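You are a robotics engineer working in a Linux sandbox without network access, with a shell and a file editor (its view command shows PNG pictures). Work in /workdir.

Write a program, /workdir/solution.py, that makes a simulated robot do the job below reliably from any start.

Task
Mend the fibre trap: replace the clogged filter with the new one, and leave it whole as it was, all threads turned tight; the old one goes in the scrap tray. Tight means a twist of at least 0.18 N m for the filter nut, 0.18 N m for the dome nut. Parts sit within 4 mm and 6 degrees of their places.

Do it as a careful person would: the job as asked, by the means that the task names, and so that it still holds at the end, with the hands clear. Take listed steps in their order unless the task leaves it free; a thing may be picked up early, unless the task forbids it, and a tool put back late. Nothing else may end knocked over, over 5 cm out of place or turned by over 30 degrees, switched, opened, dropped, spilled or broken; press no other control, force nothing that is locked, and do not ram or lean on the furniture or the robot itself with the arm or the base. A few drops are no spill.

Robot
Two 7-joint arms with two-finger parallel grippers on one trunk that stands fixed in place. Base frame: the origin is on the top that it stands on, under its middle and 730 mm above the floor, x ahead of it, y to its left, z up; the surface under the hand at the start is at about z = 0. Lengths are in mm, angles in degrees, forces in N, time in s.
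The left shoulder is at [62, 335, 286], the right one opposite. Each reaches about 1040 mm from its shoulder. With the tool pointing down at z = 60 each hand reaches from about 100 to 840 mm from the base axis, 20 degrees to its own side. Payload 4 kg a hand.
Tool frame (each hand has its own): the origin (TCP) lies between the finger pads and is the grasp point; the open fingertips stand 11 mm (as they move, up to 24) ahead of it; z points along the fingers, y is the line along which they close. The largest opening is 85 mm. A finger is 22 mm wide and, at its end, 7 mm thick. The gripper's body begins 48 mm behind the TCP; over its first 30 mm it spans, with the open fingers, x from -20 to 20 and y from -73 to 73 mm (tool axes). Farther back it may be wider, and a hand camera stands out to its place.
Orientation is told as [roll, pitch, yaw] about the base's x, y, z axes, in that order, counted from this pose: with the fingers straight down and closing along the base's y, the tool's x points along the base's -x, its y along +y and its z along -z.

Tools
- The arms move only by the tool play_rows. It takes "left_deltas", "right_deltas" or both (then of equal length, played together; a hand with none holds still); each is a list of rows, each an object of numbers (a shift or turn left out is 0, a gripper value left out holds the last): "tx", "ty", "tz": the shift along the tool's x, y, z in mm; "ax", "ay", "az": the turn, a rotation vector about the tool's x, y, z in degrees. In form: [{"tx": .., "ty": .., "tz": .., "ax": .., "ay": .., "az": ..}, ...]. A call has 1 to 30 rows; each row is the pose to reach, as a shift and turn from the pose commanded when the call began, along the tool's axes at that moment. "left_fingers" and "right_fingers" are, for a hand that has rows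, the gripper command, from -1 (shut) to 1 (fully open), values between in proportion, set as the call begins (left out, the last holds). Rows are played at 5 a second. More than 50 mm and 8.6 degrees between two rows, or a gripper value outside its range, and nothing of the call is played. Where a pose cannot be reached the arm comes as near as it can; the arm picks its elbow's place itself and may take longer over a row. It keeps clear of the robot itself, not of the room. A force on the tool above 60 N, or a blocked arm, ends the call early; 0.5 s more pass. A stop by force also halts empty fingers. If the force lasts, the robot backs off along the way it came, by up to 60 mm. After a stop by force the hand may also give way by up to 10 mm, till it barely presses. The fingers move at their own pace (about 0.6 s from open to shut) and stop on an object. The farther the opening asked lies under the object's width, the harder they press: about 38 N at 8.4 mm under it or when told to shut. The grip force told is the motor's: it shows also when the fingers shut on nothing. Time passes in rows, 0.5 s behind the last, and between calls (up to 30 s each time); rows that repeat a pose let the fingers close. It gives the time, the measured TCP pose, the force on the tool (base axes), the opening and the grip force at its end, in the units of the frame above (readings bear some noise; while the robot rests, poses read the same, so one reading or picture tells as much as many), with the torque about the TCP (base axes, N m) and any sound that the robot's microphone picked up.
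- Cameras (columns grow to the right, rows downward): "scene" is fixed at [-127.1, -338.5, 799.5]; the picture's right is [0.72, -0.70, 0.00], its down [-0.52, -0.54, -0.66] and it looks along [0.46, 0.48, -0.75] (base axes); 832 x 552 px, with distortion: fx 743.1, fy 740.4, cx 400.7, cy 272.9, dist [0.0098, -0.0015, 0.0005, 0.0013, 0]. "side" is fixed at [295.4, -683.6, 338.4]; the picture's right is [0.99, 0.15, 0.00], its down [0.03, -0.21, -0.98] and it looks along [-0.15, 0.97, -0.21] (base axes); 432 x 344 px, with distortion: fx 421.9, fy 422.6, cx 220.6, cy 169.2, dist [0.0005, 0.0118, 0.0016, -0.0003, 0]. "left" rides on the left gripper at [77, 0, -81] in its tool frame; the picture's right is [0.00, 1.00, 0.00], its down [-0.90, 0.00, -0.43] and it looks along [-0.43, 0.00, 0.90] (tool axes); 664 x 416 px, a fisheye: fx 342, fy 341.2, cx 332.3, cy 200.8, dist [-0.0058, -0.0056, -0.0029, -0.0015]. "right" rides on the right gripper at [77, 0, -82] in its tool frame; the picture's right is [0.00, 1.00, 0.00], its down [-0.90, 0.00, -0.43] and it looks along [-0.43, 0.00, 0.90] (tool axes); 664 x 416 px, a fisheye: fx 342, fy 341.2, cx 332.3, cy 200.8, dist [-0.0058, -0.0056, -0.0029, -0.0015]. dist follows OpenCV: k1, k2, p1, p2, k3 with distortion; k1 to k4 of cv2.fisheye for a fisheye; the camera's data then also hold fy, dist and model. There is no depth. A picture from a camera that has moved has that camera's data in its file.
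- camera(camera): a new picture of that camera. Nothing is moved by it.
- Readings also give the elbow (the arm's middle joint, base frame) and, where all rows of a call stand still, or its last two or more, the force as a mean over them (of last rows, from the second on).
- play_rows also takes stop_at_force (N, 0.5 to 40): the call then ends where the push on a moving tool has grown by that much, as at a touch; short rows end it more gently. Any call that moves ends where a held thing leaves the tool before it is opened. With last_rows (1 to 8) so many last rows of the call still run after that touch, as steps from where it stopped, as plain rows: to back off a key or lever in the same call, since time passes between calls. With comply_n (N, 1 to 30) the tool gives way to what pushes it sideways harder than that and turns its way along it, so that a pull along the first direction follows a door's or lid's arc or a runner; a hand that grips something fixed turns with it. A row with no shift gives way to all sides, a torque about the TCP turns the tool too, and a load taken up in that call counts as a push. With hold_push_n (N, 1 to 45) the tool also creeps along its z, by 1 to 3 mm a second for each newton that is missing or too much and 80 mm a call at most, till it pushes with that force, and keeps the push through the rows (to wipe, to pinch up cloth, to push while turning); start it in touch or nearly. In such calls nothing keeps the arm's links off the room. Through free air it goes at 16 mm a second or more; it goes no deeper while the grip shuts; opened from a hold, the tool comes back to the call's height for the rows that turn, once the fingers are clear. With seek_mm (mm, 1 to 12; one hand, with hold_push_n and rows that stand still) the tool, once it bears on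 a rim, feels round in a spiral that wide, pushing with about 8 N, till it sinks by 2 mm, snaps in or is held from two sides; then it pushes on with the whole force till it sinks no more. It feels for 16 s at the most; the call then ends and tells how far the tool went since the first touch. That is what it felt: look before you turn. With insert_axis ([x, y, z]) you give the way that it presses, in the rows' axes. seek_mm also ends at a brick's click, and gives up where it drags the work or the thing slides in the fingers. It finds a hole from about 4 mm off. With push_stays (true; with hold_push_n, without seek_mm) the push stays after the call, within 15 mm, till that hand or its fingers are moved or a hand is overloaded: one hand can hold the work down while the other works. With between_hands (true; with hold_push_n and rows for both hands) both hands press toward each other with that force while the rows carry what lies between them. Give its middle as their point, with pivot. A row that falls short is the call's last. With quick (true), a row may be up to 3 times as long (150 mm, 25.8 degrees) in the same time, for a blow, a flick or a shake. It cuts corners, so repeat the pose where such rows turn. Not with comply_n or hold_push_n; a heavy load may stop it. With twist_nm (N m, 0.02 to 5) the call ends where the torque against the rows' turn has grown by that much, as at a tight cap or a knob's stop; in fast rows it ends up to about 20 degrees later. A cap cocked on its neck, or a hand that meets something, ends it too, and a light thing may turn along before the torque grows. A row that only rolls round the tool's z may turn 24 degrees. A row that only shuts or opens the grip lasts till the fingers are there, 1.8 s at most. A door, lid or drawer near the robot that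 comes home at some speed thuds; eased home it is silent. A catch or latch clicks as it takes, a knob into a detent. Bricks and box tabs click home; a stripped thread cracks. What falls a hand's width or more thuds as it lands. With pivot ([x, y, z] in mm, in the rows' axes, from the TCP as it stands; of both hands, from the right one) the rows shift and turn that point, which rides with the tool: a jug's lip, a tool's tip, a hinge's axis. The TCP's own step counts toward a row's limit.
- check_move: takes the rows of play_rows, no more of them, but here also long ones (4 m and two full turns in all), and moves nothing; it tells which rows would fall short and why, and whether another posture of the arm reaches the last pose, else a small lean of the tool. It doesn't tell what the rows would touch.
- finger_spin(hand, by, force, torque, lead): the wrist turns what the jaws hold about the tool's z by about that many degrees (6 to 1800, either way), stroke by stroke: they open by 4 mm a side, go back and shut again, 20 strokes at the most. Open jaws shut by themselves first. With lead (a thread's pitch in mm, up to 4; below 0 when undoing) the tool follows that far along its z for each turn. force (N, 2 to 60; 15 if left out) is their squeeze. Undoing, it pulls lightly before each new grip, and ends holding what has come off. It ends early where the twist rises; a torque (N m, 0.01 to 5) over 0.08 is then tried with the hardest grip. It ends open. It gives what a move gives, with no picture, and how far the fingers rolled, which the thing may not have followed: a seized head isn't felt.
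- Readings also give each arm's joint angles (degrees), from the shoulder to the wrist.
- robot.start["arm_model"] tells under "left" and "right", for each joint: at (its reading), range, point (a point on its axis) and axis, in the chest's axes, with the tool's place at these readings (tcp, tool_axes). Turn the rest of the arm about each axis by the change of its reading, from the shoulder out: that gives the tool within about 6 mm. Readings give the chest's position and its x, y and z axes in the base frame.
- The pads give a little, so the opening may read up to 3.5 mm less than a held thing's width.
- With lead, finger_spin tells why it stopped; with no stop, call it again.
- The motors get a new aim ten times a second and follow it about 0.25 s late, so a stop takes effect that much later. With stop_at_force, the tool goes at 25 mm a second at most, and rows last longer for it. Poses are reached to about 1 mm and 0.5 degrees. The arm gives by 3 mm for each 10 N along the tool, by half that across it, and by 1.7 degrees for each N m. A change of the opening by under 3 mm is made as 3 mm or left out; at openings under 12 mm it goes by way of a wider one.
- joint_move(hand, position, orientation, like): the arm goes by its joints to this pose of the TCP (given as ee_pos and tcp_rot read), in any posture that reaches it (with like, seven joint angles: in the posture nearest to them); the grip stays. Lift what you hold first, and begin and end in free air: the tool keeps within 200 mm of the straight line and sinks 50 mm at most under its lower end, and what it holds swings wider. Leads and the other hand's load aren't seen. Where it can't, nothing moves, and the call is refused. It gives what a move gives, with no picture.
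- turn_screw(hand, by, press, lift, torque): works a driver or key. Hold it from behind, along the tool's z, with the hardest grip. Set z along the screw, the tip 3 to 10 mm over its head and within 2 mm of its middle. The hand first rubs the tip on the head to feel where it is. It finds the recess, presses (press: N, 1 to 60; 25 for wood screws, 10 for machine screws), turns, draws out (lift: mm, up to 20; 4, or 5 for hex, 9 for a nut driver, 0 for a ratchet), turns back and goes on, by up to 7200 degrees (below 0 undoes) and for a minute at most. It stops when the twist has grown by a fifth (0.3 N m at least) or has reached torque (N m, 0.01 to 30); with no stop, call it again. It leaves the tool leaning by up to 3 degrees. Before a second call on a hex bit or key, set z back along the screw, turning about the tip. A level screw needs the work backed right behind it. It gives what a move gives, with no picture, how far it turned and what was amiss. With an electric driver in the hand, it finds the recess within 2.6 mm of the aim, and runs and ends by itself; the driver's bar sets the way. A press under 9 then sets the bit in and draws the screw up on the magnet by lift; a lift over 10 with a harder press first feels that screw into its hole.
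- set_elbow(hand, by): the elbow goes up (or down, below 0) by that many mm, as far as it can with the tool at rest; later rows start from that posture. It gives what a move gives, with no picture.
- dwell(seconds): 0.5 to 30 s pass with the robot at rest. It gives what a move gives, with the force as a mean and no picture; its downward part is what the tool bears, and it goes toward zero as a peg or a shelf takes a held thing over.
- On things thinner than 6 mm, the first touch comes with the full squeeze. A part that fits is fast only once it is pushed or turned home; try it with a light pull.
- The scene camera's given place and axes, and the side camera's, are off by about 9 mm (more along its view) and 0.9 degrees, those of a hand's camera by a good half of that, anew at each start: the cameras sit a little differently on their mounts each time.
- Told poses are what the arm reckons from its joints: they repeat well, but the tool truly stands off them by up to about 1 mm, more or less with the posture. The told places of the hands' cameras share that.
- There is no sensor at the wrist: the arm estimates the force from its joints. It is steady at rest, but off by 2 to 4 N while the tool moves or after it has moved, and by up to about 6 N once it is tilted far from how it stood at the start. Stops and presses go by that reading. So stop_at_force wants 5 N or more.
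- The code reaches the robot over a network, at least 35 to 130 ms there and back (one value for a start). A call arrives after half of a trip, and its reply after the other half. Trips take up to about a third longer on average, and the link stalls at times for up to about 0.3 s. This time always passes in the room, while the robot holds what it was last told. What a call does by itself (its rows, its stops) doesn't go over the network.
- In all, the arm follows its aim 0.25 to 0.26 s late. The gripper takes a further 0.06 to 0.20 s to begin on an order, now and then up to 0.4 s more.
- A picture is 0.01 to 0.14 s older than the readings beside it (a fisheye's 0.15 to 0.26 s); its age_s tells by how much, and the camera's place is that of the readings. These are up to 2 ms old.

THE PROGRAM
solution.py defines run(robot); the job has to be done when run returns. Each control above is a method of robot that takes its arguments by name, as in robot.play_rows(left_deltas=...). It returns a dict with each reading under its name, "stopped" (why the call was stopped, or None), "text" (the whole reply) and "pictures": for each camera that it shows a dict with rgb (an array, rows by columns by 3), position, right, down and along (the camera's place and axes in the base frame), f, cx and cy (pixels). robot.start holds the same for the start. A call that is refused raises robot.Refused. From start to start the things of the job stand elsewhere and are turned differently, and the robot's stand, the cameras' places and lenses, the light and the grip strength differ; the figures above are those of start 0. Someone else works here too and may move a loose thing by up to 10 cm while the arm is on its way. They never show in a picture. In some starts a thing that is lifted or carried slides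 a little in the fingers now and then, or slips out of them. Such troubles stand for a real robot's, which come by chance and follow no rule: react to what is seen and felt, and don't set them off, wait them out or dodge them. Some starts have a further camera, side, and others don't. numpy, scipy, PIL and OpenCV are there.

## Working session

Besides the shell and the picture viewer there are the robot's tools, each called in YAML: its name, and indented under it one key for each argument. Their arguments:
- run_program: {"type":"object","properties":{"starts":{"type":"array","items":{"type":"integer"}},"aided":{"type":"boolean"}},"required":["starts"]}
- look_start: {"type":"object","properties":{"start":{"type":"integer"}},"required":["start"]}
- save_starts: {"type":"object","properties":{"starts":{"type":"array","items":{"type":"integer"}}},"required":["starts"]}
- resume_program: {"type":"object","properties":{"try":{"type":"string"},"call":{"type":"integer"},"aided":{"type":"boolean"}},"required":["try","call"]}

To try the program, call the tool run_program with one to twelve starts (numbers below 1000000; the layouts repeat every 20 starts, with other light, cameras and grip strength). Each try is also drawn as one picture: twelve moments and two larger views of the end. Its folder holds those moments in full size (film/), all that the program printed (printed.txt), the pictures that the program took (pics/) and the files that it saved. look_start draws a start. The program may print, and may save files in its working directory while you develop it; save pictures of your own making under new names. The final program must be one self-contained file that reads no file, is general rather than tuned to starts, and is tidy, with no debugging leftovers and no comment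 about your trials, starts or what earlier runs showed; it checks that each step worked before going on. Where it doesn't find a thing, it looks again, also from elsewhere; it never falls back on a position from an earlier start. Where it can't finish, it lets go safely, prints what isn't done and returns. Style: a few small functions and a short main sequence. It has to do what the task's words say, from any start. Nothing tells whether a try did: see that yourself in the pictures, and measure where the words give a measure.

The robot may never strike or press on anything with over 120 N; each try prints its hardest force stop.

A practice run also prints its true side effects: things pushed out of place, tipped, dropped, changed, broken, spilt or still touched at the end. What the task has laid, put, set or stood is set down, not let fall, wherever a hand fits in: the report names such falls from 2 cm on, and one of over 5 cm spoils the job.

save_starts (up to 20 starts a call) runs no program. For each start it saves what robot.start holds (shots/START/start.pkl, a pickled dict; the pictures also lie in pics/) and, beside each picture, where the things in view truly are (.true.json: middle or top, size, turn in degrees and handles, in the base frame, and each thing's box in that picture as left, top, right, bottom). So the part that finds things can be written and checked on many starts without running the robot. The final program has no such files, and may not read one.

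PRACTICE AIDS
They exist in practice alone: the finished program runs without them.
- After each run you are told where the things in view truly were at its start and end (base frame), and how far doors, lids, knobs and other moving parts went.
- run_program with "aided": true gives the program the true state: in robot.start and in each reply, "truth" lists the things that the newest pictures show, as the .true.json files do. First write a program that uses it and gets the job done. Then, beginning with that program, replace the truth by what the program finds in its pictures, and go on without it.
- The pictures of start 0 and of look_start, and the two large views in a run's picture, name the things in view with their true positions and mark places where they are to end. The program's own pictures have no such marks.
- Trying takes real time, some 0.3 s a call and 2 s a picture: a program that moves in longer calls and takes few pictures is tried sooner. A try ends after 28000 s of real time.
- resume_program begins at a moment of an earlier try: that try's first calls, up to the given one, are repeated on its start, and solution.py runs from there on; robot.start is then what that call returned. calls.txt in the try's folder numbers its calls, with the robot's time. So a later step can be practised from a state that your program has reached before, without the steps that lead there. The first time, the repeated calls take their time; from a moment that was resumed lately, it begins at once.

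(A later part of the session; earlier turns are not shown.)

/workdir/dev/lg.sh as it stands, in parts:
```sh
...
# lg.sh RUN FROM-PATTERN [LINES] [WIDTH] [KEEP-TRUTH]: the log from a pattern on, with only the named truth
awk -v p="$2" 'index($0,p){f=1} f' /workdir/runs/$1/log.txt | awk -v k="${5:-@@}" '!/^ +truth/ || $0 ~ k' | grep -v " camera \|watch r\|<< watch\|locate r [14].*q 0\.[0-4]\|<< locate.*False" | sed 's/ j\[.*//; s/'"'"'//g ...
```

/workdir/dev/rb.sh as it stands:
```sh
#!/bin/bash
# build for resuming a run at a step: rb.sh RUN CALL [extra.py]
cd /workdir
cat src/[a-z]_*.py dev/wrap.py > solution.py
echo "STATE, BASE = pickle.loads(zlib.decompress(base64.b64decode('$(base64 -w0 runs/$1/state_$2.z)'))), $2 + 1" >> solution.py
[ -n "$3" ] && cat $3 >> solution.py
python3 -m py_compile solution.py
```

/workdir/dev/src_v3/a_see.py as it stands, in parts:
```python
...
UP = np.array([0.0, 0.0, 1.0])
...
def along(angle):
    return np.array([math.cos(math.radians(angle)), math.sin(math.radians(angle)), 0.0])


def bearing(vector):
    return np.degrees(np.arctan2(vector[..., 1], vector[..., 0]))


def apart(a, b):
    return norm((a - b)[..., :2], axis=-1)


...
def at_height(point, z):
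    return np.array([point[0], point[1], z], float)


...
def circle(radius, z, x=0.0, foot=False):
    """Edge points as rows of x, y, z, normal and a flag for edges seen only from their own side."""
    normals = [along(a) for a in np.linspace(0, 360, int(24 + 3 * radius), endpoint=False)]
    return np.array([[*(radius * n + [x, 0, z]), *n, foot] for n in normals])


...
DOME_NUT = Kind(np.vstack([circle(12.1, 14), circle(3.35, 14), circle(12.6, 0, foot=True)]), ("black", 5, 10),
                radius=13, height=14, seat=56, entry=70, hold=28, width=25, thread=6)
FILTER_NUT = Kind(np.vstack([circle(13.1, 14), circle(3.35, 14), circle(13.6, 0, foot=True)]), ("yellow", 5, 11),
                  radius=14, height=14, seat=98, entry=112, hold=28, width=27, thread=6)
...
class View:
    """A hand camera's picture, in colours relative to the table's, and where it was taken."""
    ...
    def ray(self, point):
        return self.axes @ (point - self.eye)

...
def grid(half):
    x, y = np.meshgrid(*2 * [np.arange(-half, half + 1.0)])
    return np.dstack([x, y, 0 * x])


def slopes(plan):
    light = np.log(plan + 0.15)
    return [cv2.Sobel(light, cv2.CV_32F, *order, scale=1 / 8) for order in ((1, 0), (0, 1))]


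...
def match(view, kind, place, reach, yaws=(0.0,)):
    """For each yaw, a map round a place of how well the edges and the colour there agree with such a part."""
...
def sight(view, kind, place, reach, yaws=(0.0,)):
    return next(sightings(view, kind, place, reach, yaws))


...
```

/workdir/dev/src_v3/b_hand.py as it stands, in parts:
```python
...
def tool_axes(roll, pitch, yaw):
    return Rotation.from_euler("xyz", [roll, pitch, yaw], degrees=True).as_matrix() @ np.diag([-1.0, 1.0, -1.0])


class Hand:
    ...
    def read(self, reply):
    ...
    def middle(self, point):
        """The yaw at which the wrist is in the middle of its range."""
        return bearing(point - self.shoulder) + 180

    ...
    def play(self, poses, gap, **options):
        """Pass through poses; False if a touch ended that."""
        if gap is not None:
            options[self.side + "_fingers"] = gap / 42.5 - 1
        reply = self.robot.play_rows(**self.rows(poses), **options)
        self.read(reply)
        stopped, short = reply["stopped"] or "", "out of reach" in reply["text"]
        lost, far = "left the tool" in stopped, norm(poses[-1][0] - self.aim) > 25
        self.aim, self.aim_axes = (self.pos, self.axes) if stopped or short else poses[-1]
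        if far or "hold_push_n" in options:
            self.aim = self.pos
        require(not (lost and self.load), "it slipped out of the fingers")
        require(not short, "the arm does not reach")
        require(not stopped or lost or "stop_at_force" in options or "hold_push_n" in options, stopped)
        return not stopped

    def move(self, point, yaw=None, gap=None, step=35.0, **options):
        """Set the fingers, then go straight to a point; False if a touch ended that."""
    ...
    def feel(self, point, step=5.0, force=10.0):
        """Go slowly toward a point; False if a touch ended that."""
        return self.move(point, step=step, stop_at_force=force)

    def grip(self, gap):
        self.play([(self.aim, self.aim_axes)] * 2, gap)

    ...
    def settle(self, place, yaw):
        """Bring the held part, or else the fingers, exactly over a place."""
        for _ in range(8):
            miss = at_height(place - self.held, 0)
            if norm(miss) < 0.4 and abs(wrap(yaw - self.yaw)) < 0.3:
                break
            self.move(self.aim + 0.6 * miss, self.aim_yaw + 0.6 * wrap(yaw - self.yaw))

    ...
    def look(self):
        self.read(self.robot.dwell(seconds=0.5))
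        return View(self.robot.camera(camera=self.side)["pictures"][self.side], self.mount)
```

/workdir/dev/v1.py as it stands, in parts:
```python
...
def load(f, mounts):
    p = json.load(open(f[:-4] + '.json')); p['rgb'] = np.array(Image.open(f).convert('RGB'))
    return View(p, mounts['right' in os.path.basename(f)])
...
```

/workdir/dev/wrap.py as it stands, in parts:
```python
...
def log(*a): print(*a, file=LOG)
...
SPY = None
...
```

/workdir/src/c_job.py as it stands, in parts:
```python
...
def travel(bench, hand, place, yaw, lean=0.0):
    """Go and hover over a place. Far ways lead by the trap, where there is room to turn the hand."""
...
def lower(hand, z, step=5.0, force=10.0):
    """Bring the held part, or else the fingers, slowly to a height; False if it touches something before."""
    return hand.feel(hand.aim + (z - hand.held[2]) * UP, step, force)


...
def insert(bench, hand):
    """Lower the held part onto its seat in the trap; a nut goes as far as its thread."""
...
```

View /workdir/dev/m.png

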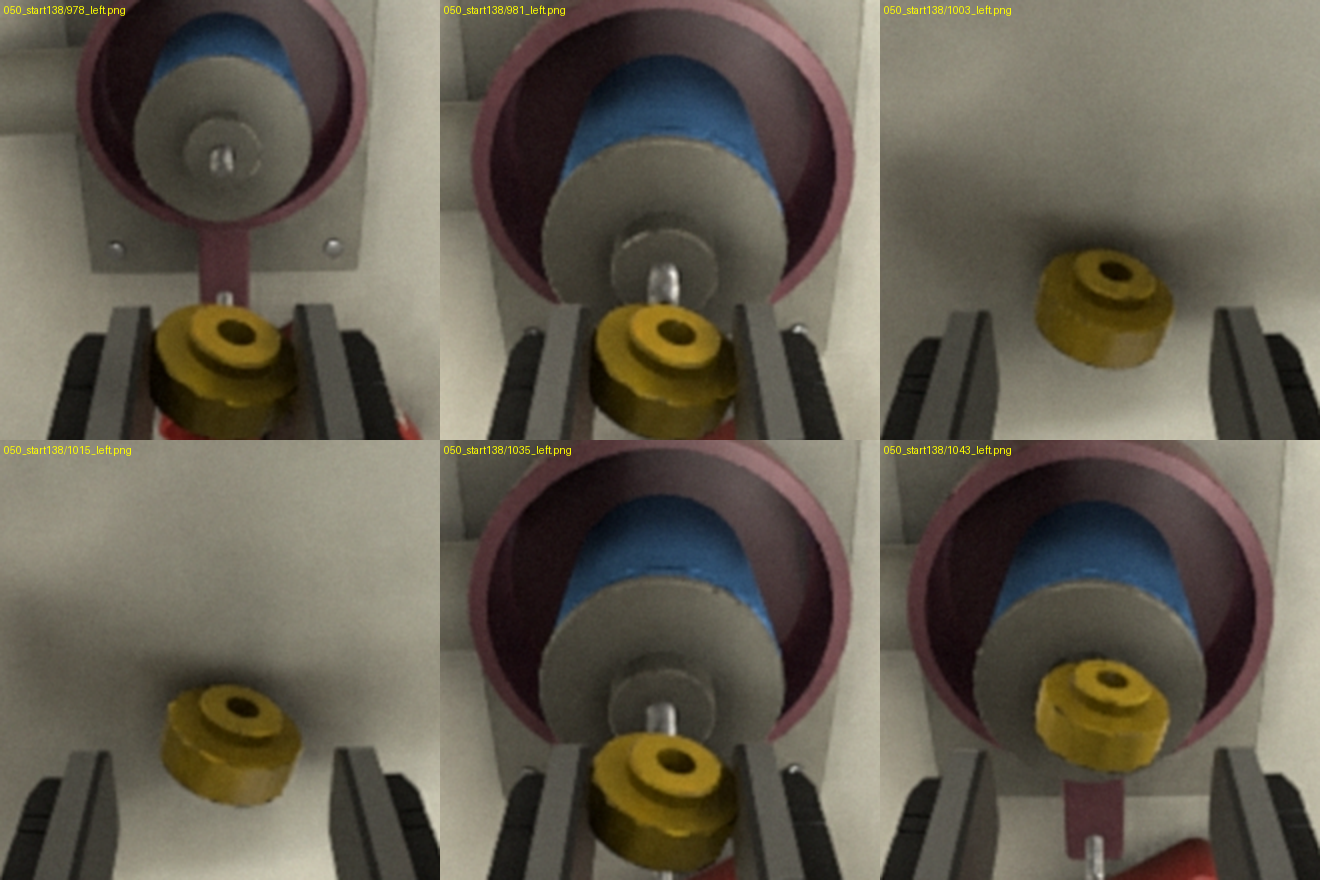

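```bash
cd /workdir && for r in 138 130 133 139; do echo == $r; grep -v "head pan\|watch r\|<< watch" runs/050_start$r/log.txt | grep -m1 -B7 -A14 "!! .*slipped" | grep -v " camera " | sed 's/ j\[.*//; s/'"'"'//g; s/stop_at_force/saf/; s/ Tz [-0-9.]*//; s/the commanded pose.*//' | cut -c1-150; done
```

```text
== 138
#458 t1068.6 L 1x[0.4, 0.1, 0.0, 0.2]  -> [291.3, -179.2, 215.4] [-0.2, 0.0, -149.6] F[-0.3, -1.2, 0.6] gap 27.4/36.1
#459 t1069.3 L 1x[-0.2, 0.1, 0.0, 0.2]  -> [291.3, -179.2, 215.3] [-0.2, 0.0, -150.1] F[0.0, -1.8, 0.4] gap 27.4/36.1
#460 t1073.9 L 20x[0.0, 0.0, 98.4, 0.0] {saf: 10.0} -> [290.7, -179.3, 116.9] [-0.2, 0.0, -150.1] F[0.2, 0.5, 0.9] gap 27.4/35.4
#461 t1077.5 L 14x[0.2, 0.7, 69.1, 0.0] {saf: 10.0} -> [291.8, -179.7, 47.3] [-0.2, 0.0, -150.1] F[0.3, -1.5, -0.4] gap 27.4/35.4
#462 t1080.4 L 15x[0.0, 0.0, 22.2, 0.0] {saf: 7} -> [292.6, -181.9, 41.3] [0.3, 0.0, -150.2] F[-1.2, -0.6, 9.2] gap 12.5/36.0
      | stopped in row 12 (left hand): the force on the tool changed by as much as was asked; 
!! set_down it slipped out of the fingers @464
!! remove it slipped out of the fingers @464
>> recover . @464
#465 t1086.2 L 20x[-0.0, 0.4, -79.8, 0.0] {saf: 15} -> [292.2, -179.8, 114.6] [-0.1, 0.0, -150.1] F[-0.4, -0.2, -0.9] gap 10.6/35.8
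#466 t1088.6 L 8x[-0.7, 2.0, -38.4, 0.0] {saf: 15} -> [292.5, -182.0, 153.5] [-0.1, 0.0, -150.1] F[0.1, -0.3, -0.3] gap 10.6/35.9
#469 t1091.2 L 2x[0.0, 0.0, 0.0, 0.0] {gap: 41.0} -> [292.5, -181.9, 153.2] [-0.2, 0.0, -150.1] F[0.3, -0.4, -0.2] gap 40.7/0.1
      | heard: thud
#470 t1092.8 L 5x[0.0, 0.0, -61.5, 0.0]  -> [292.4, -183.3, 215.0] [-0.1, 0.0, -150.1] F[-0.7, -1.3, 0.6] gap 40.7/0.1
   see FILTER_NUT recover r 3 [288.4  26.5 104. ] yaw -0.0 q 0.00 d [ 1.26 -3.74 -0.  ] 
   see FILTER_NUT locate r 115 [ 309.19 -288.17   -0.  ] yaw 0.0 q 0.61 d [  16.69 -104.87   -0.  ] 
   see FILTER_NUT locate r 115 [ 289.77 -294.83   -0.  ] yaw -0.0 q 0.05 d [  -2.73 -111.53   -0.  ] 
<< locate . filter nut [.] 115 0.55 = True cpu 0.1
>> remove . filter nut @472
== 130
>> set_down . right @173
#175 t404.4 R 4x[0.0, 0.0, -108.1, 0.0]  -> [234.9, 17.8, 216.9] [0.0, 0.3, -89.7] F[-0.9, -0.4, -0.8] gap 25.6/43.4
#176 t405.8 R 3x[-87.6, 1.6, 1.9, 0.0]  -> [237.3, -69.1, 214.9] [0.2, 0.0, -89.7] F[-0.8, -1.0, -0.4] gap 25.6/43.3
#177 t407.5 R 6x[0.0, 0.0, 0.0, 45.2]  -> [237.2, -69.5, 214.7] [0.0, -0.1, -135.2] F[-1.8, -2.2, -0.5] gap 25.6/42.5
#178 t409.9 R 10x[248.8, -202.5, -0.1, 0.0]  -> [267.9, 225.6, 214.2] [0.3, -0.4, -135.1] F[0.6, -0.6, -1.9] gap 0.0/33.3
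      | heard: thud
      | stopped in row 10 (right hand): the held thing left the tool; 
!! go_to_best it slipped out of the fingers @178
!! set_down it slipped out of the fingers @178
!! remove it slipped out of the fingers @178
>> recover . @178
#179 t410.7 R 1x[0.0, 0.0, 0.0, 0.0] {saf: 15} -> [268.2, 225.9, 214.5] [-0.1, -0.1, -135.1] F[-0.2, -1.5, -1.3] gap 0.0/33.1
#182 t413.2 R 2x[0.0, 0.0, 0.0, 0.0] {gap: 39.0} -> [268.3, 225.8, 214.3] [-0.1, -0.1, -135.1] F[-0.2, -1.4, -1.3] gap 38.9/0.1
#183 t414.0 R 1x[0.0, 0.0, -0.8, 0.0]  -> [268.2, 225.9, 215.2] [-0.1, -0.1, -135.1] F[-0.2, -1.2, -1.8] gap 38.9/0.0
   see DOME_NUT recover r 3 [236.85  15.12  62.  ] yaw -0.0 q 0.23 d [ 0.84 -2.69  0.  ] 
   see DOME_NUT locate r 115 [261.12 186.12  -0.  ] yaw -0.0 q 0.81 d [ -7.08 -39.88  -0.  ] 
   see DOME_NUT locate r 115 [344.  208.8  -0. ] yaw 0.0 q 0.09 d [ 75.8 -17.2  -0. ] 
<< locate . left dome nut [.] 115 0.55 = True cpu 0.1
>> remove . left dome nut @185
== STEP remove right dome nut @185
== 133
<< locate . scrap tray [.] 115 0.65 = False cpu 0.3
   load left dome nut hang [-0.21  0.63 27.99] skew 0.00 share 0.63 gap 25.7 
#179 t424.5 R 1x[0.1, -0.6, 0.0, -0.1]  -> [109.8, 160.4, 215.2] [0.0, -0.2, -135.1] F[1.3, -0.2, 0.9] gap 25.7/38.3
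#180 t429.1 R 20x[0.0, 0.0, 98.4, 0.0] {saf: 10.0} -> [109.9, 160.3, 116.7] [0.0, -0.2, -135.1] F[1.2, -0.4, 1.8] gap 25.7/38.0
#181 t431.1 R 14x[-0.0, -0.3, 68.9, 0.0] {saf: 10.0} -> [109.9, 160.1, 77.9] [0.1, -0.2, -135.1] F[1.0, -1.0, 2.3] gap 0.0/29.0
      | stopped in row 9 (right hand): the held thing left the tool; 
!! set_down it slipped out of the fingers @181
!! remove it slipped out of the fingers @181
>> recover . @181
#182 t435.5 R 19x[-0.3, 0.1, -75.1, 0.0] {saf: 15} -> [110.1, 160.2, 153.2] [0.0, -0.1, -135.1] F[-0.6, -1.0, -0.9] gap 0.0/28.9
#185 t438.1 R 2x[0.0, 0.0, 0.0, 0.0] {gap: 39.0} -> [109.9, 160.2, 152.7] [0.0, -0.2, -135.1] F[-0.6, -1.1, -0.8] gap 38.9/0.0
#186 t439.7 R 5x[0.0, 0.0, -61.8, 0.0]  -> [109.9, 160.1, 215.3] [0.0, -0.1, -135.1] F[0.5, -0.5, 0.3] gap 38.9/0.1
   see DOME_NUT recover r 3 [235.79 118.68  62.  ] yaw 0.0 q 0.09 d [-2.34  0.03 -0.  ] 
   see DOME_NUT locate r 115 [109.15 160.44  -0.  ] yaw 0.0 q 0.84 d [-0.75  0.44 -0.  ] 
   see DOME_NUT locate r 115 [100.77  72.71  -0.  ] yaw -0.0 q 0.35 d [ -9.13 -87.29  -0.  ] 
<< locate . left dome nut [.] 115 0.55 = True cpu 0.1
>> remove . left dome nut @188
== STEP remove right dome nut @188
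>> remove . right dome nut @188
== 139
   see HEM sleeve_stays r 4 [336.32  74.76  16.  ] yaw -89.9 q 0.74 d [-1.89 -5.07  0.  ] 
#496 t1173.3 R 24x[0.0, 0.0, 0.0, 0.0]  -> [337.7, 79.8, 133.9] [-0.2, 0.1, -89.8] F[-5.4, 2.4, 1.0] gap 23.9/33.9
#497 t1174.1 R 1x[0.0, 0.0, -0.1, 0.0] {saf: 15} -> [337.7, 79.8, 133.9] [-0.2, 0.1, -89.8] F[-5.3, 2.6, 0.4] gap 23.9/33.8
   see HEM sleeve_stays r 4 [337.69  79.67  16.  ] yaw -89.8 q 0.86 d [-0.52 -0.16  0.  ] 
#500 t1176.7 R 6x[0.0, 0.0, -17.1, 0.0] {saf: 15} -> [338.6, 80.0, 149.2] [-0.1, 0.2, -89.8] F[0.0, 2.2, -1.1] gap 0.0/26.9
      | stopped in row 6 (right hand): the held thing left the tool; 
!! free_lid it slipped out of the fingers @500
!! remove it slipped out of the fingers @500
>> recover . @500
#503 t1179.2 R 2x[0.0, 0.0, 0.0, 0.0] {gap: 38.0} -> [338.6, 80.1, 149.1] [-0.2, 0.1, -89.8] F[-0.3, 2.6, -0.5] gap 38.0/0.0
#504 t1180.8 R 5x[0.2, -0.1, -65.8, 0.0]  -> [338.6, 79.4, 215.4] [-0.1, 0.1, -89.8] F[-1.5, -0.4, 0.2] gap 38.0/0.0
   see LID recover r 3 [338.11  79.37  85.  ] yaw -0.0 q 0.68 d [-0.1  -0.46  0.  ] 
>> remove . lid @506
#507 t1183.2 R 1x[0.4, -0.4, 0.4, 0.1]  -> [337.9, 80.3, 215.1] [-0.2, 0.1, -89.8] F[-1.1, -0.2, 0.1] gap 38.0/0.1
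>> straddle right lid @507
#508 t1184.5 R 4x[-0.5, 0.4, 0.0, 0.0] {gap: 38.0} -> [338.8, 79.5, 214.7] [-0.2, 0.1, -89.8] F[-1.1, -0.5, -0.2] gap 38.0/0.0
#509 t1188.6 R 17x[0.0, 0.0, 84.7, 0.0] {saf: 10.0} -> [338.2, 79.8, 129.3] [-0.2, 0.0, -89.8] F[-1.0, 1.0, 2.6] gap 38.0/0.0
   see LID confirm r 8 [337.93  80.28  85.  ] yaw 0.0 q 0.60 d [-0.28  0.45  0.  ] 
```

```bash
cd /workdir && python3 - <<'EOF'
import re,glob
rows=[]
for f in sorted(glob.glob('runs/0[3-5]*_start*/log.txt')):
    run=f.split('/')[1]
    L=open(f).read().split('\n'); step=None; ev=[]; last={}
    if not any(l.startswith('== STEP remove left dome nut') for l in L): continue
    steps=[l for l in L if l.startswith('== STEP')]
    for i,l in enumerate(L):
        if l.startswith('== STEP'): step=l[8:].split(' @')[0]; last={}
        if l.startswith('>> lift'): last={}
        if 'left the tool' in l or 'thud' in l: ev.append((step,'fell' if 'left' in l else 'thud'))
        m=re.match(r'\s+load (.*) hang \[(.*)\]',l)
        if m:
            h=[float(v) for v in m[2].split()]
            if m[1] in last and m[1]!='sleeve' and max(abs(a-b) for a,b in zip(h,last[m[1]]))>2.5: ev.append((step,'slid %s'%[round(a-b) for a,b in zip(h,last[m[1]])]))
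            last[m[1]]=h
    ev=list(dict.fromkeys(ev))
    rows.append((run,len(steps),ev))
print(len(rows), 'runs;', sum(n>=15 for _,n,_ in rows),'complete')
for run,n,ev in rows:
    if ev: print(run,n,'; '.join('%s %s'%e for e in ev)[:230])
EOF
```

```text
Traceback (most recent call last):
  File "<stdin>", line 14, in <module>
ValueError: could not convert string to float: ']'
```

```bash
cd /workdir && grep -v "head pan\|watch r\|<< watch" runs/050_start131/log.txt | grep -B9 -A5 "!! refit" | grep -v " camera " | sed 's/ j\[.*//; s/'"'"'//g; s/stop_at_force/saf/; s/ Tz [-0-9.]*//; s/the commanded pose.*//' | cut -c1-150
```

```text
<< locate . right dome nut [.] 115 = True cpu 0.1
<< approach = left cpu 0.2
>> straddle left right dome nut @918
#919 t1877.2 L 4x[0.5, 0.3, 0.0, 0.0] {gap: 39.0} -> [179.7, -121.4, 215.4] [0.0, 0.1, 119.8] F[-1.0, 3.0, 1.0] gap 38.0/0.1
#920 t1881.8 L 20x[0.0, 0.0, 99.6, 0.0] {saf: 10.0} -> [180.2, -121.2, 115.9] [0.0, 0.0, 119.8] F[-1.4, 0.9, 1.8] gap 38.0/0.1
#921 t1885.2 L 14x[-0.4, 0.3, 70.3, 0.0] {saf: 10.0} -> [179.8, -121.0, 45.1] [0.0, 0.1, 119.8] F[-1.0, 0.6, 2.7] gap 38.0/0.0
   see DOME_NUT confirm r 8 [ 178.18 -116.52    0.  ] yaw -0.0 q 0.04 d [-1.73  4.25 -0.  ] 
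!! straddle the right dome nut is not where it should be @923
!! refit the right dome nut is not where it should be @923
>> recover . @923
#924 t1887.8 L 2x[0.0, 0.0, 0.0, 0.0] {gap: 52.0} -> [179.8, -121.1, 45.6] [0.0, 0.1, 119.8] F[-1.0, 0.7, 2.7] gap 52.1/0.0
#925 t1890.8 L 12x[0.0, 0.0, -169.9, 0.0]  -> [179.0, -120.8, 216.3] [0.0, 0.1, 119.8] F[-0.8, 2.1, 0.2] gap 52.1/0.1
>> refit . right dome nut @925
>> approach . right dome nut [left right] [0 -20 20] @925
--
#950 t1922.4 L 5x[0.0, 0.0, -162.0, 0.0]  -> [219.0, -165.4, 214.9] [0.0, 0.0, 164.9] F[-2.0, 1.5, 1.2] gap 23.9/35.8
#951 t1924.4 L 7x[64.2, -219.2, -0.1, 0.0]  -> [337.6, 29.6, 215.3] [0.1, 0.0, 164.9] F[-0.3, 1.9, -1.0] gap 23.9/35.6
#952 t1927.0 L 10x[0.0, 0.0, 0.0, 75.0]  -> [337.6, 29.6, 214.4] [0.1, 0.0, 90.2] F[-1.4, 1.9, -1.3] gap 23.9/35.8
#953 t1928.3 L 3x[88.4, 0.4, 0.3, 0.0]  -> [337.3, -59.0, 214.5] [0.1, 0.0, 90.3] F[-1.3, 2.9, 2.2] gap 23.9/35.7
#954 t1929.1 L 1x[-0.2, 0.0, -0.5, 0.0]  -> [337.1, -59.2, 214.9] [0.1, 0.0, 90.3] F[-0.2, 2.1, 1.2] gap 23.9/35.8
>> insert . left @954
   load right dome nut hang [-3.36  0.07 27.6 ] skew 0.00 share 0.55 gap 23.9 
!! insert it has slid in the fingers @956
!! refit it has slid in the fingers @956
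>> recover . @956
#957 t1931.1 L 1x[0.0, 0.0, 0.0, 0.0] {saf: 15} -> [337.1, -59.3, 215.1] [0.1, 0.0, 90.3] F[-0.1, 2.0, 1.0] gap 23.9/36.0
>> set_down . left @959
#961 t1933.7 L 3x[-88.7, -0.3, 0.0, 0.0]  -> [337.3, 30.2, 215.3] [0.0, 0.1, 90.3] F[-1.0, 1.6, 1.2] gap 23.9/35.3
```

```bash
cd /workdir && cat > dev/slips.py <<'EOF'
import re,glob,sys
rows=[]
for f in sorted(glob.glob(sys.argv[1] if len(sys.argv)>1 else 'runs/0[3-9]*_start*/log.txt')):
    run=f.split('/')[1]
    L=open(f).read().split('\n'); step=None; ev=[]; last={}
    if not any(l.startswith('== STEP remove left dome nut') for l in L): continue
    steps=[l for l in L if l.startswith('== STEP')]
    for i,l in enumerate(L):
        if l.startswith('== STEP'): step=l[8:].split(' @')[0]; last={}
        if l.startswith('>> lift'): last={}
        if 'left the tool' in l or 'thud' in l: ev.append((step,'fell' if 'left' in l else 'thud'))
        m=re.match(r'\s+load (.*?) hang \[(.*?)\]',l)
        if m:
            h=[float(v) for v in m[2].split()]
            if m[1] in last and m[1]!='sleeve' and max(abs(a-b) for a,b in zip(h,last[m[1]]))>2.5: ev.append((step,'slid %s'%[round(a-b) for a,b in zip(h,last[m[1]])]))
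            last[m[1]]=h
    ev=list(dict.fromkeys(ev))
    rows.append((run,len(steps),ev))
print(len(rows), 'runs;', sum(n>=15 for _,n,_ in rows),'complete')
for run,n,ev in rows:
    if ev: print(run,n,'; '.join('%s %s'%e for e in ev)[:200])
EOF
python3 dev/slips.py
```

```text
60 runs; 39 complete
033_start40 8 remove left dome nut thud; remove left dome nut fell
033_start45 6 remove dome slid [7, 7, 1]
038_start60 16 refit sleeve fell
038_start61 12 refit sleeve fell
038_start62 16 remove left dome nut thud; remove left dome nut fell; refit sleeve fell
038_start63 16 refit sleeve fell
038_start65 16 refit sleeve fell
038_start68 9 remove lid thud
038_start71 16 refit sleeve fell
038_start73 12 refit sleeve fell
038_start79 12 refit sleeve fell
045_start81 12 refit sleeve fell
045_start85 16 refit sleeve fell
045_start90 16 refit sleeve fell; refit dome slid [1, 0, -10]; refit dome slid [1, -1, 4]
045_start93 15 refit sleeve fell
045_start94 16 remove right dome nut thud; remove right dome nut fell
045_start96 16 refit sleeve fell
045_start97 16 refit left dome nut slid [-4, 0, 0]
045_start98 16 refit left dome nut slid [-4, 0, 0]
048_start104 16 remove lid slid [-3, -1, 0]; refit lid slid [3, 0, 0]
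048_start106 16 remove sleeve fell; refit new filter slid [-2, 0, 5]; refit new filter slid [1, 0, -11]
048_start113 16 remove sleeve fell
050_start130 16 remove left dome nut thud; remove left dome nut fell
050_start131 16 refit right dome nut slid [-3, 0, 0]
050_start133 16 remove left dome nut fell
050_start138 14 remove filter nut thud; refit filter nut slid [-3, 0, 1]; refit filter nut slid [4, 2, 0]
050_start139 16 remove lid fell
```

```bash
cd /workdir && ls runs/050_start138/*.z | tr '\n' ' '; grep "== STEP" runs/050_start138/log.txt | head -8; cat dev/w7.py; sed -n '1,3p' runs/050_start138/calls.txt; sed -n '470,474p' runs/050_start138/calls.txt | cut -c1-150
```

```text
runs/050_start138/state_0.z runs/050_start138/state_1281.z runs/050_start138/state_1283.z runs/050_start138/state_200.z runs/050_start138/state_341.z runs/050_start138/state_379.z runs/050_start138/state_472.z runs/050_start138/state_520.z runs/050_start138/state_567.z runs/050_start138/state_60.z runs/050_start138/state_630.z runs/050_start138/state_686.z runs/050_start138/state_776.z runs/050_start138/state_825.z == STEP survey @0
== STEP remove left dome nut @60
== STEP remove right dome nut @200
== STEP remove dome @341
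== STEP remove filter nut @379
== STEP remove lid @472
== STEP remove sleeve @520
== STEP scrap clogged filter @567
def raw(hand, poses, gap, **o):
    try: hand.play(poses, gap, **o); return ''
    except Trouble as e: return 'X'
def trial(bench, hand, part, seq):
    straddle(hand, part)
    out = []
    for g in seq:
        x = raw(hand, [(hand.aim, hand.aim_axes)] * 2, g)
        out.append('%s:%.1f/%.1f%s' % (g, hand.gap, hand.force, x))
    hand.hang, hand.skew, hand.load = (part.place - hand.pos) @ hand.axes, 0.0, part
    z = hand.aim[2]
    for dz, n in ((0, 5), (8, 8)):
        x = raw(hand, [(hand.aim + dz * UP * (k + 1) / n, hand.aim_axes) for k in range(n)], None)
        out.append('%.1f/%.1f%s' % (hand.gap, hand.force, x))
    for k in range(2):
        x = ''
        for d in (25, -25):
            x += raw(hand, [(hand.aim + np.array([d, 0, 0]), hand.aim_axes)], None)
        out.append('%.1f/%.1f%s' % (hand.gap, hand.force, x))
    try: check_load(hand)
    except Trouble: out.append('lost')
    out.append('z%.1f' % hand.held[2])
    raw(hand, [(at_height(hand.aim, z + (hand.aim[2] - z) * (1 - (k + 1) / 8)), hand.aim_axes) for k in range(8)], None)
    try: let_go(hand, 0)
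    except Trouble: hand.load = None; hand.grip(71); hand.move(at_height(hand.aim, 105))
    log('TRIAL', *out)
def attempt(bench, step, *part, _a=attempt):
    if step.__name__ == 'refit' and part[0].name == 'sleeve':
        global STATE
        STATE = None
        hand = approach(bench, part[0], bench.hands)
        for k in range(3):
            for seq in ([54], [55], [56], [60, 55], [58.5, 55.5], [58, 55], [57.2, 54], [45, 55]):
                try: trial(bench, hand, part[0], seq)
                except Trouble as e:
                    log('TRIAL trouble', e); hand.load = None; hand.grip(71); hand.move(at_height(hand.aim, 215)); hand = approach(bench, part[0], [hand])
        raise SystemError
    return _a(bench, step, *part)
1 7.6 s joint_move
2 15.6 s joint_move
3 18.9 s joint_move
470 1092.8 s play_rows
471 1093.9 s dwell
472 1093.9 s camera
473 1096.5 s play_rows
474 1100.0 s play_rows
```

```bash
cd /workdir && cat > dev/w8.py <<'EOF'
SHOTS = []
def truth_of(name, near):
    T = [t for t in SPY.truth if t['name'] == name]
    return min(T, key=lambda t: apart(np.array(t['centre']), near)) if T else None
def snap(hand, tag, name, near):
    v = hand.look()
    SHOTS.append((tag, v.lens, hand.mount, truth_of(name, near), hand.pos, hand.yaw))
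    log('SNAP', len(SHOTS) - 1, tag, SHOTS[-1][3])
    pickle.dump(SHOTS, open('shots.pkl', 'wb'))
def shoot(bench, hand, tag, name, place, turns=(-90, -45, 0, 45, 90)):
    for t in turns:
        yaw = hand.middle(place) + t
        try:
            travel(bench, hand, place, yaw)
            snap(hand, tag + ' high', name, place)
            hand.move(hand.aim, gap=41)
            hand.feel(at_height(place, 60))
            snap(hand, tag + ' low', name, place)
        except Trouble as e: log('trouble', e)
def turn_over(bench, hand, name, place, yaw, l1, l2, zc, corner):
    travel(bench, hand, place, yaw, l1)
    hand.move(hand.aim, gap=41)
    spot = place + corner * np.sign(l1) * -along(yaw)
    hand.settle(spot, yaw)
    lower(hand, 50); hand.settle(spot, yaw); lower(hand, 26 if corner else 28, 2, 7); hand.settle(spot, yaw)
    hand.grip(0)
    log('GRIP', hand.gap)
    hang = (at_height(place, zc) - hand.pos) @ hand.axes
    hand.move(hand.aim + 100 * UP)
    snap(hand, 'held', name, place)
    hand.lean = l2
    hand.move(at_height(place, 90) - tool_axes(0, l2, yaw) @ hang)
    hand.feel(at_height(place, 35) - tool_axes(0, l2, yaw) @ hang)
    hand.feel(at_height(place, 8) - tool_axes(0, l2, yaw) @ hang, 1.5, 7)
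    hand.grip(41)
    hand.move(hand.aim + 60 * UP)
    snap(hand, 'released', name, place)
    hand.lean = 0
    hand.move(at_height(place, 215))
    snap(hand, 'after', name, place)
    return at_height(SHOTS[-1][3]['centre'], 0)
def attempt(bench, step, *part, _a=attempt):
    if step.__name__ == 'remove' and part[0].name == 'lid':
        global STATE
        STATE = None
        hand = bench.hand
        fn = bench.covers[3]
        shoot(bench, hand, 'filter rim', 'filter nut', fn.place, (-60, -20, 20, 60))
        nut = bench.covers[0]; hand = bench.hands[1]
        place = nut.place; yaw = hand.middle(place) + 60
        try:
            shoot(bench, hand, 'dome upright', 'dome nut', place, (0, 60))
            place = turn_over(bench, hand, 'dome nut', place, yaw, 40, -40, 9, 8)
            shoot(bench, hand, 'dome rim', 'dome nut', place, (-75, -30, 15, 60, 105))
            place = turn_over(bench, hand, 'dome nut', place, yaw, 0, -40, 13, 0)
            shoot(bench, hand, 'dome under', 'dome nut', place, (0, 60))
            place = turn_over(bench, hand, 'dome nut', place, yaw, 40, -40, 5, 8)
            place = turn_over(bench, hand, 'dome nut', place, yaw, 0, -40, 13, 0)
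        except Trouble as e: log('trouble', e)
        raise SystemError
    return _a(bench, step, *part)
EOF
dev/rb.sh 050_start138 472 dev/w8.py
```

```text
(no output)
```

resume_program:
  try: "050_start138"
  call: 472
  aided: true

```text
start 138: the program ran to its end; ended at 1440 s after 201 calls; force stops 0; side effects: none; picture: runs/051_start138/film.png
truly, at the start (base frame, mm): new filter middle [225.0, -219.0, 34.0], turned 78.0 degrees; foam sleeve middle [287.0, 30.0, 51.0], turned -90.0 degrees; filter lid middle [287.0, 30.0, 92.0], turned -90.0 degrees; trap dome middle [287.0, 30.0, 106.0], turned -90.0 degrees; filter nut middle [287.0, 30.0, 105.0], turned -90.0 degrees; dome nut middle [287.0, 118.0, 63.0], turned -90.0 degrees; dome nut middle [287.0, -58.0, 63.0], turned -90.0 degrees; scrap tray top [245.0, 242.0, 4.0], turned -54.0 degrees; fibre trap leaflet middle [552.0, 35.0, 133.0], turned -90.0 degrees; scrap tray middle [245.0, 242.0, 15.0], turned -54.0 degrees; clamp bar middle [297.0, -327.0, 21.0], turned 0.0 degrees; clamp bar middle [297.0, -375.0, 21.0], turned 0.0 degrees
truly, at the end (base frame, mm): 
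py", line 1186, in run
    try: _run(SPY)
         ~~~~^^^^^
  File "solution.py", line 1049, in run
    while steps and attempt(bench, *steps[0]):
                    ~~~~~~~^^^^^^^^^^^^^^^^^^
  File "solution.py", line 1246, in attempt
    place = turn_over(bench, hand, 'dome nut', place, yaw, 0, -40, 13, 0)
  File "solution.py", line 1232, in turn_over
    return at_height(SHOTS[-1][3]['centre'], 0)
                     ~~~~~~~~~~~~^^^^^^^^^^
TypeError: 'NoneType' object is not subscriptable

calls 200 t 1440.1 cpu 2
```

```bash
cd /workdir && grep -E "SNAP|GRIP|trouble|thud|left the" runs/051_start138/log.txt | sed "s/'box'[^]]*]//; s/'name': //; s/'size'[^]]*],//; s/'//g" | cut -c1-150 | awk '!/ high/' | head -40
```

```text
SNAP 1 filter rim low {filter nut, centre: [308.0, -286.0, 13.0],  yaw: -30.0, tilt: 90, foot_top_z: [-5.0, 31.0]}
SNAP 3 filter rim low {filter nut, centre: [308.0, -286.0, 13.0],  yaw: -30.0, tilt: 90, foot_top_z: [-5.0, 31.0]}
SNAP 5 filter rim low {filter nut, centre: [308.0, -286.0, 13.0],  yaw: -30.0, tilt: 90, foot_top_z: [-5.0, 31.0]}
SNAP 7 filter rim low {filter nut, centre: [308.0, -286.0, 13.0],  yaw: -30.0, tilt: 90, foot_top_z: [-5.0, 31.0]}
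SNAP 9 dome upright low {dome nut, centre: [120.0, 141.0, 7.0],  yaw: -52.0, tilt: 0, foot_top_z: [0.0, 14.0]}
SNAP 11 dome upright low {dome nut, centre: [120.0, 141.0, 7.0],  yaw: -52.0, tilt: 0, foot_top_z: [0.0, 14.0]}
GRIP 24.7
SNAP 12 held {dome nut, centre: [120.0, 140.0, 108.0],  yaw: -52.0, tilt: 0, foot_top_z: [101.0, 115.0]}
SNAP 13 released {dome nut, centre: [118.0, 144.0, 12.0],  yaw: -127.0, tilt: 90, foot_top_z: [-5.0, 29.0]}
SNAP 14 after {dome nut, centre: [118.0, 144.0, 12.0],  yaw: -127.0, tilt: 90, foot_top_z: [-5.0, 29.0]}
SNAP 16 dome rim low {dome nut, centre: [118.0, 144.0, 12.0],  yaw: -127.0, tilt: 90, foot_top_z: [-5.0, 29.0]}
SNAP 18 dome rim low {dome nut, centre: [118.0, 144.0, 12.0],  yaw: -127.0, tilt: 90, foot_top_z: [-5.0, 29.0]}
SNAP 20 dome rim low {dome nut, centre: [118.0, 144.0, 12.0],  yaw: -127.0, tilt: 90, foot_top_z: [-5.0, 29.0]}
SNAP 22 dome rim low {dome nut, centre: [118.0, 144.0, 12.0],  yaw: -127.0, tilt: 90, foot_top_z: [-5.0, 29.0]}
SNAP 24 dome rim low {dome nut, centre: [118.0, 144.0, 12.0],  yaw: -127.0, tilt: 90, foot_top_z: [-5.0, 29.0]}
GRIP 23.9
SNAP 25 held {dome nut, centre: [117.0, 145.0, 111.0],  yaw: -127.0, tilt: 90, foot_top_z: [94.0, 128.0]}
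SNAP 26 released None
SNAP 27 after None
```

```bash
cd /workdir && cat > dev/shots.py <<'EOF'
import pickle, sys, numpy as np
from PIL import Image, ImageDraw
sys.path.insert(0,'/workdir/dev')
ns={}; exec(open('/workdir/src/a_see.py').read(), ns)
globals().update({k:v for k,v in ns.items() if not k.startswith('__')})
def pixel(view,p):
    x,y,z=view.ray(np.array(p,float)); o=np.hypot(x,y); a=np.arctan2(o,z)
    return view.lens['f']*x*a/o+view.lens['cx'], view.lens['fy']*y*a/o+view.lens['cy']
def sheet(S, ids, out='dev/m.png', cols=6, size=200):
    o=Image.new('RGB',(cols*size,size*((len(ids)+cols-1)//cols))); last=None
    for n,i in enumerate(ids):
        tag,lens,mount,t,pos,yaw=S[i]; v=View(lens,mount); c=t['centre'] if t else [118,144,8]
        u,w=pixel(v,c); r=26*342/norm(c-v.eye)
        im=Image.fromarray(lens['rgb']).crop((u-r,w-r,u+r,w+r)).resize((size,size),Image.BICUBIC)
        ImageDraw.Draw(im).text((2,2),'%d %s %d'%(i,tag,yaw),fill=(255,0,0)); o.paste(im,((n%cols)*size,(n//cols)*size))
    o.save(out)
if __name__=='__main__':
    S=pickle.load(open(sys.argv[1],'rb')); sheet(S,range(len(S)),cols=7,size=180)
EOF
python3 dev/shots.py runs/051_start138/shots.pkl; grep -v "head pan" runs/051_start138/log.txt | grep -A14 "SNAP 25" | sed 's/ j\[.*//; s/'"'"'//g; s/stop_at_force/saf/; s/ Tz [-0-9.]*//; s/the commanded pose.*//' | cut -c1-150
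```

```text
SNAP 25 held {name: dome nut, centre: [117.0, 145.0, 111.0], size: [26.0, 26.0, 14.0], yaw: -127.0, tilt: 90, foot_top_z: [94.0, 128.0]}
#191 t1426.5 R 5x[9.1, 0.2, 25.2, 0.0]  -> [110.0, 150.0, 102.9] [0.0, -40.0, -37.0] F[-1.3, -1.0, 1.6] gap 23.9/35.8
      truth dome nut [118.0, 144.0, 90.0] yaw 176.0 tilt 130 [73.0, 108.0]
#192 t1429.5 R 12x[36.0, 0.2, 43.1, 0.0] {saf: 10.0} -> [110.3, 149.8, 46.1] [-0.1, -40.1, -37.0] F[-1.0, -1.1, 2.5] gap 23.9/35.5
      truth dome nut [119.0, 144.0, 33.0] yaw 176.0 tilt 130 [16.0, 51.0]
#193 t1433.7 R 18x[17.1, 0.2, 20.1, 0.0] {saf: 7} -> [110.2, 150.4, 26.5] [-0.1, -40.0, -37.0] F[-1.6, -1.0, 2.4] gap 23.9/35.8
      | stopped in row 18 (right hand): the force on the tool changed by as much as was asked; 
      truth dome nut [118.0, 144.0, 14.0] yaw 176.0 tilt 130 [-4.0, 31.0]
#194 t1435.2 R 2x[0.0, 0.0, 0.0, 0.0] {gap: 41.0} -> [110.2, 150.4, 26.4] [0.0, -40.0, -37.0] F[-1.5, -0.7, 1.7] gap 41.0/0.0
#195 t1436.2 R 2x[-38.6, -0.1, -46.0, -0.0]  -> [110.5, 150.3, 86.7] [0.1, -40.0, -37.0] F[-0.8, -0.2, 1.3] gap 41.0/0.0
#197 camera right
SNAP 26 released None
#198 t1439.0 R 5x[-90.0, -0.5, -92.0, 0.0]  -> [117.2, 143.5, 215.6] [0.2, -0.1, -36.5] F[-0.7, 0.4, 1.3] gap 41.0/0.1
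#200 camera right
SNAP 27 after None
```

View /workdir/dev/m.png

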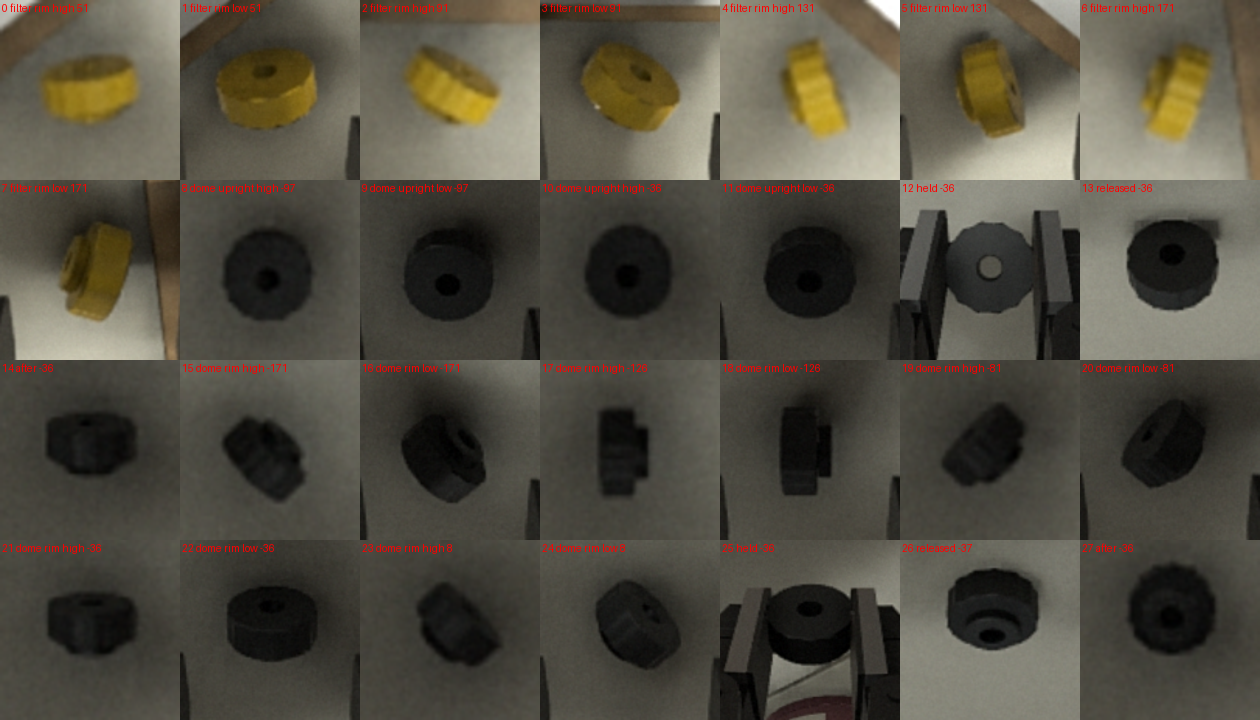

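```bash
cd /workdir && cat > dev/posture.py <<'EOF'
def figure(view, kind, place, top):
    """A nut with its top facing some way, as the flat figure on the table that a view would show of it."""
    turn, eye = Rotation.align_vectors([top], [UP])[0], view.eye - place
    middle = (7 if top[2] else kind.width / 2) * UP
    near_face = 7 * np.sign(top @ (eye - middle))
    mask = np.zeros((201, 201), np.uint8)
    for radius, ends, shade in ((kind.width / 2 - 0.3, (-3, 7), 255), (7, (-7, 0), 255), (3.35, [near_face], 0)):
        rays = middle + turn.apply(np.vstack([circle(radius, z)[:, :3] for z in ends])) - eye
        flat = (eye - rays * eye[2] / rays[:, 2:])[:, :2]
        cv2.fillConvexPoly(mask, cv2.convexHull((2 * flat + 100).round().astype(np.int32)), shade)
    edge = cv2.Canny(mask, 100, 200) > 0
    gx, gy = (slope[edge] for slope in slopes(cv2.GaussianBlur(mask / np.float32(255), (0, 0), 1.5)))
    outline = np.c_[grid(100)[edge] / 2, gx / np.hypot(gx, gy), gy / np.hypot(gx, gy), 0 * gx, 0 * gx]
    return replace(kind, outline=outline, paint=())


def posture(views, kind, place):
    """Which way the top of a nut on the table faces, and its place."""
    seen = [(top, [sight(view, figure(view, kind, place, top), place, 9) for view in views])
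            for top in (UP, -UP, *map(along, range(0, 360, 10)))]
    top, best = max(seen, key=lambda pair: sum(s.quality for s in pair[1]))
    global DBG; DBG = [sum(s.quality for s in p[1]) / len(views) for p in seen]
    return top, best[-1].place
EOF
cat > dev/t_post.py <<'EOF'
import sys,time; sys.path.insert(0,'dev')
from shots import *
exec(open('dev/posture.py').read())
S=pickle.load(open('runs/051_start138/shots.pkl','rb'))
for ids in [(0,1),(2,3),(4,5),(6,7),(8,9),(10,11),(15,16),(17,18),(19,20),(21,22),(23,24),(27,26),(27,)]:
    vs=[View(S[i][1],S[i][2]) for i in ids]; t=S[ids[0]][3]
    kind=FILTER_NUT if 'filter' in S[ids[0]][0] else DOME_NUT
    c=at_height(t['centre'] if t else [117,150],0)
    s=[sight(v,kind,c,20) for v in vs]
    t0=time.time(); top,p=posture(vs,kind,s[0].place)
    D=np.array(DBG); k=D[2:].argmax()
    print(ids,S[ids[0]][0][:11],'plain q',[round(x.quality,2) for x in s],'top',top.round(1),int(bearing(top)),'err',(p-c)[:2].round(1),'up %.2f down %.2f rim %.2f opp %.2f'%(D[0],D[1],D[2+k],max(D[2+(k+j)%36] for j in (16,17,18,19,20))),'%.1fs'%(time.time()-t0))
EOF
python3 dev/t_post.py
```

```text
(0, 1) filter rim  plain q [0.39, 0.4] top [-0.5 -0.9  0. ] -120 err [ 0.9 -0.2] up 0.50 down 0.48 rim 0.77 opp 0.69 0.8s
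(2, 3) filter rim  plain q [0.3, 0.36] top [-0.5 -0.9  0. ] -120 err [ 1.2 -0.4] up 0.44 down 0.44 rim 0.80 opp 0.68 0.8s
(4, 5) filter rim  plain q [0.32, 0.22] top [-0.5 -0.9  0. ] -120 err [0.8 0.3] up 0.38 down 0.42 rim 0.76 opp 0.59 0.9s
(6, 7) filter rim  plain q [0.34, 0.25] top [-0.3 -0.9  0. ] -109 err [ 0.5 -0.4] up 0.46 down 0.44 rim 0.69 opp 0.57 0.8s
(8, 9) dome uprigh plain q [0.8, 0.69] top [0. 0. 1.] 0 err [-0.6 -0.4] up 0.91 down 0.78 rim 0.60 opp 0.60 0.8s
(10, 11) dome uprigh plain q [0.8, 0.73] top [0. 0. 1.] 0 err [-0.5  0.5] up 0.95 down 0.82 rim 0.63 opp 0.63 0.7s
(15, 16) dome rim hi plain q [0.49, 0.37] top [-0.8  0.6  0. ] 140 err [-0.6  0.8] up 0.51 down 0.53 rim 0.84 opp 0.70 0.8s
(17, 18) dome rim hi plain q [0.45, 0.3] top [-0.8  0.6  0. ] 140 err [-0.   0.3] up 0.49 down 0.48 rim 0.80 opp 0.55 0.7s
(19, 20) dome rim hi plain q [0.45, 0.38] top [-0.8  0.6  0. ] 140 err [-1.   0.9] up 0.54 down 0.56 rim 0.84 opp 0.65 0.6s
(21, 22) dome rim hi plain q [0.51, 0.4] top [-0.8  0.6  0. ] 140 err [-0.7  0.7] up 0.60 down 0.61 rim 0.92 opp 0.77 0.8s
(23, 24) dome rim hi plain q [0.56, 0.38] top [-0.8  0.6  0. ] 140 err [-1.   0.7] up 0.59 down 0.63 rim 0.87 opp 0.66 0.8s
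(27, 26) after plain q [0.86, 0.5] top [-0. -0. -1.] -180 err [-3.3 -1.8] up 0.80 down 0.94 rim 0.57 opp 0.53 1.0s
(27,) after plain q [0.86] top [-0. -0. -1.] -180 err [-3.8 -2.2] up 0.93 down 0.96 rim 0.69 opp 0.64 0.4s
```

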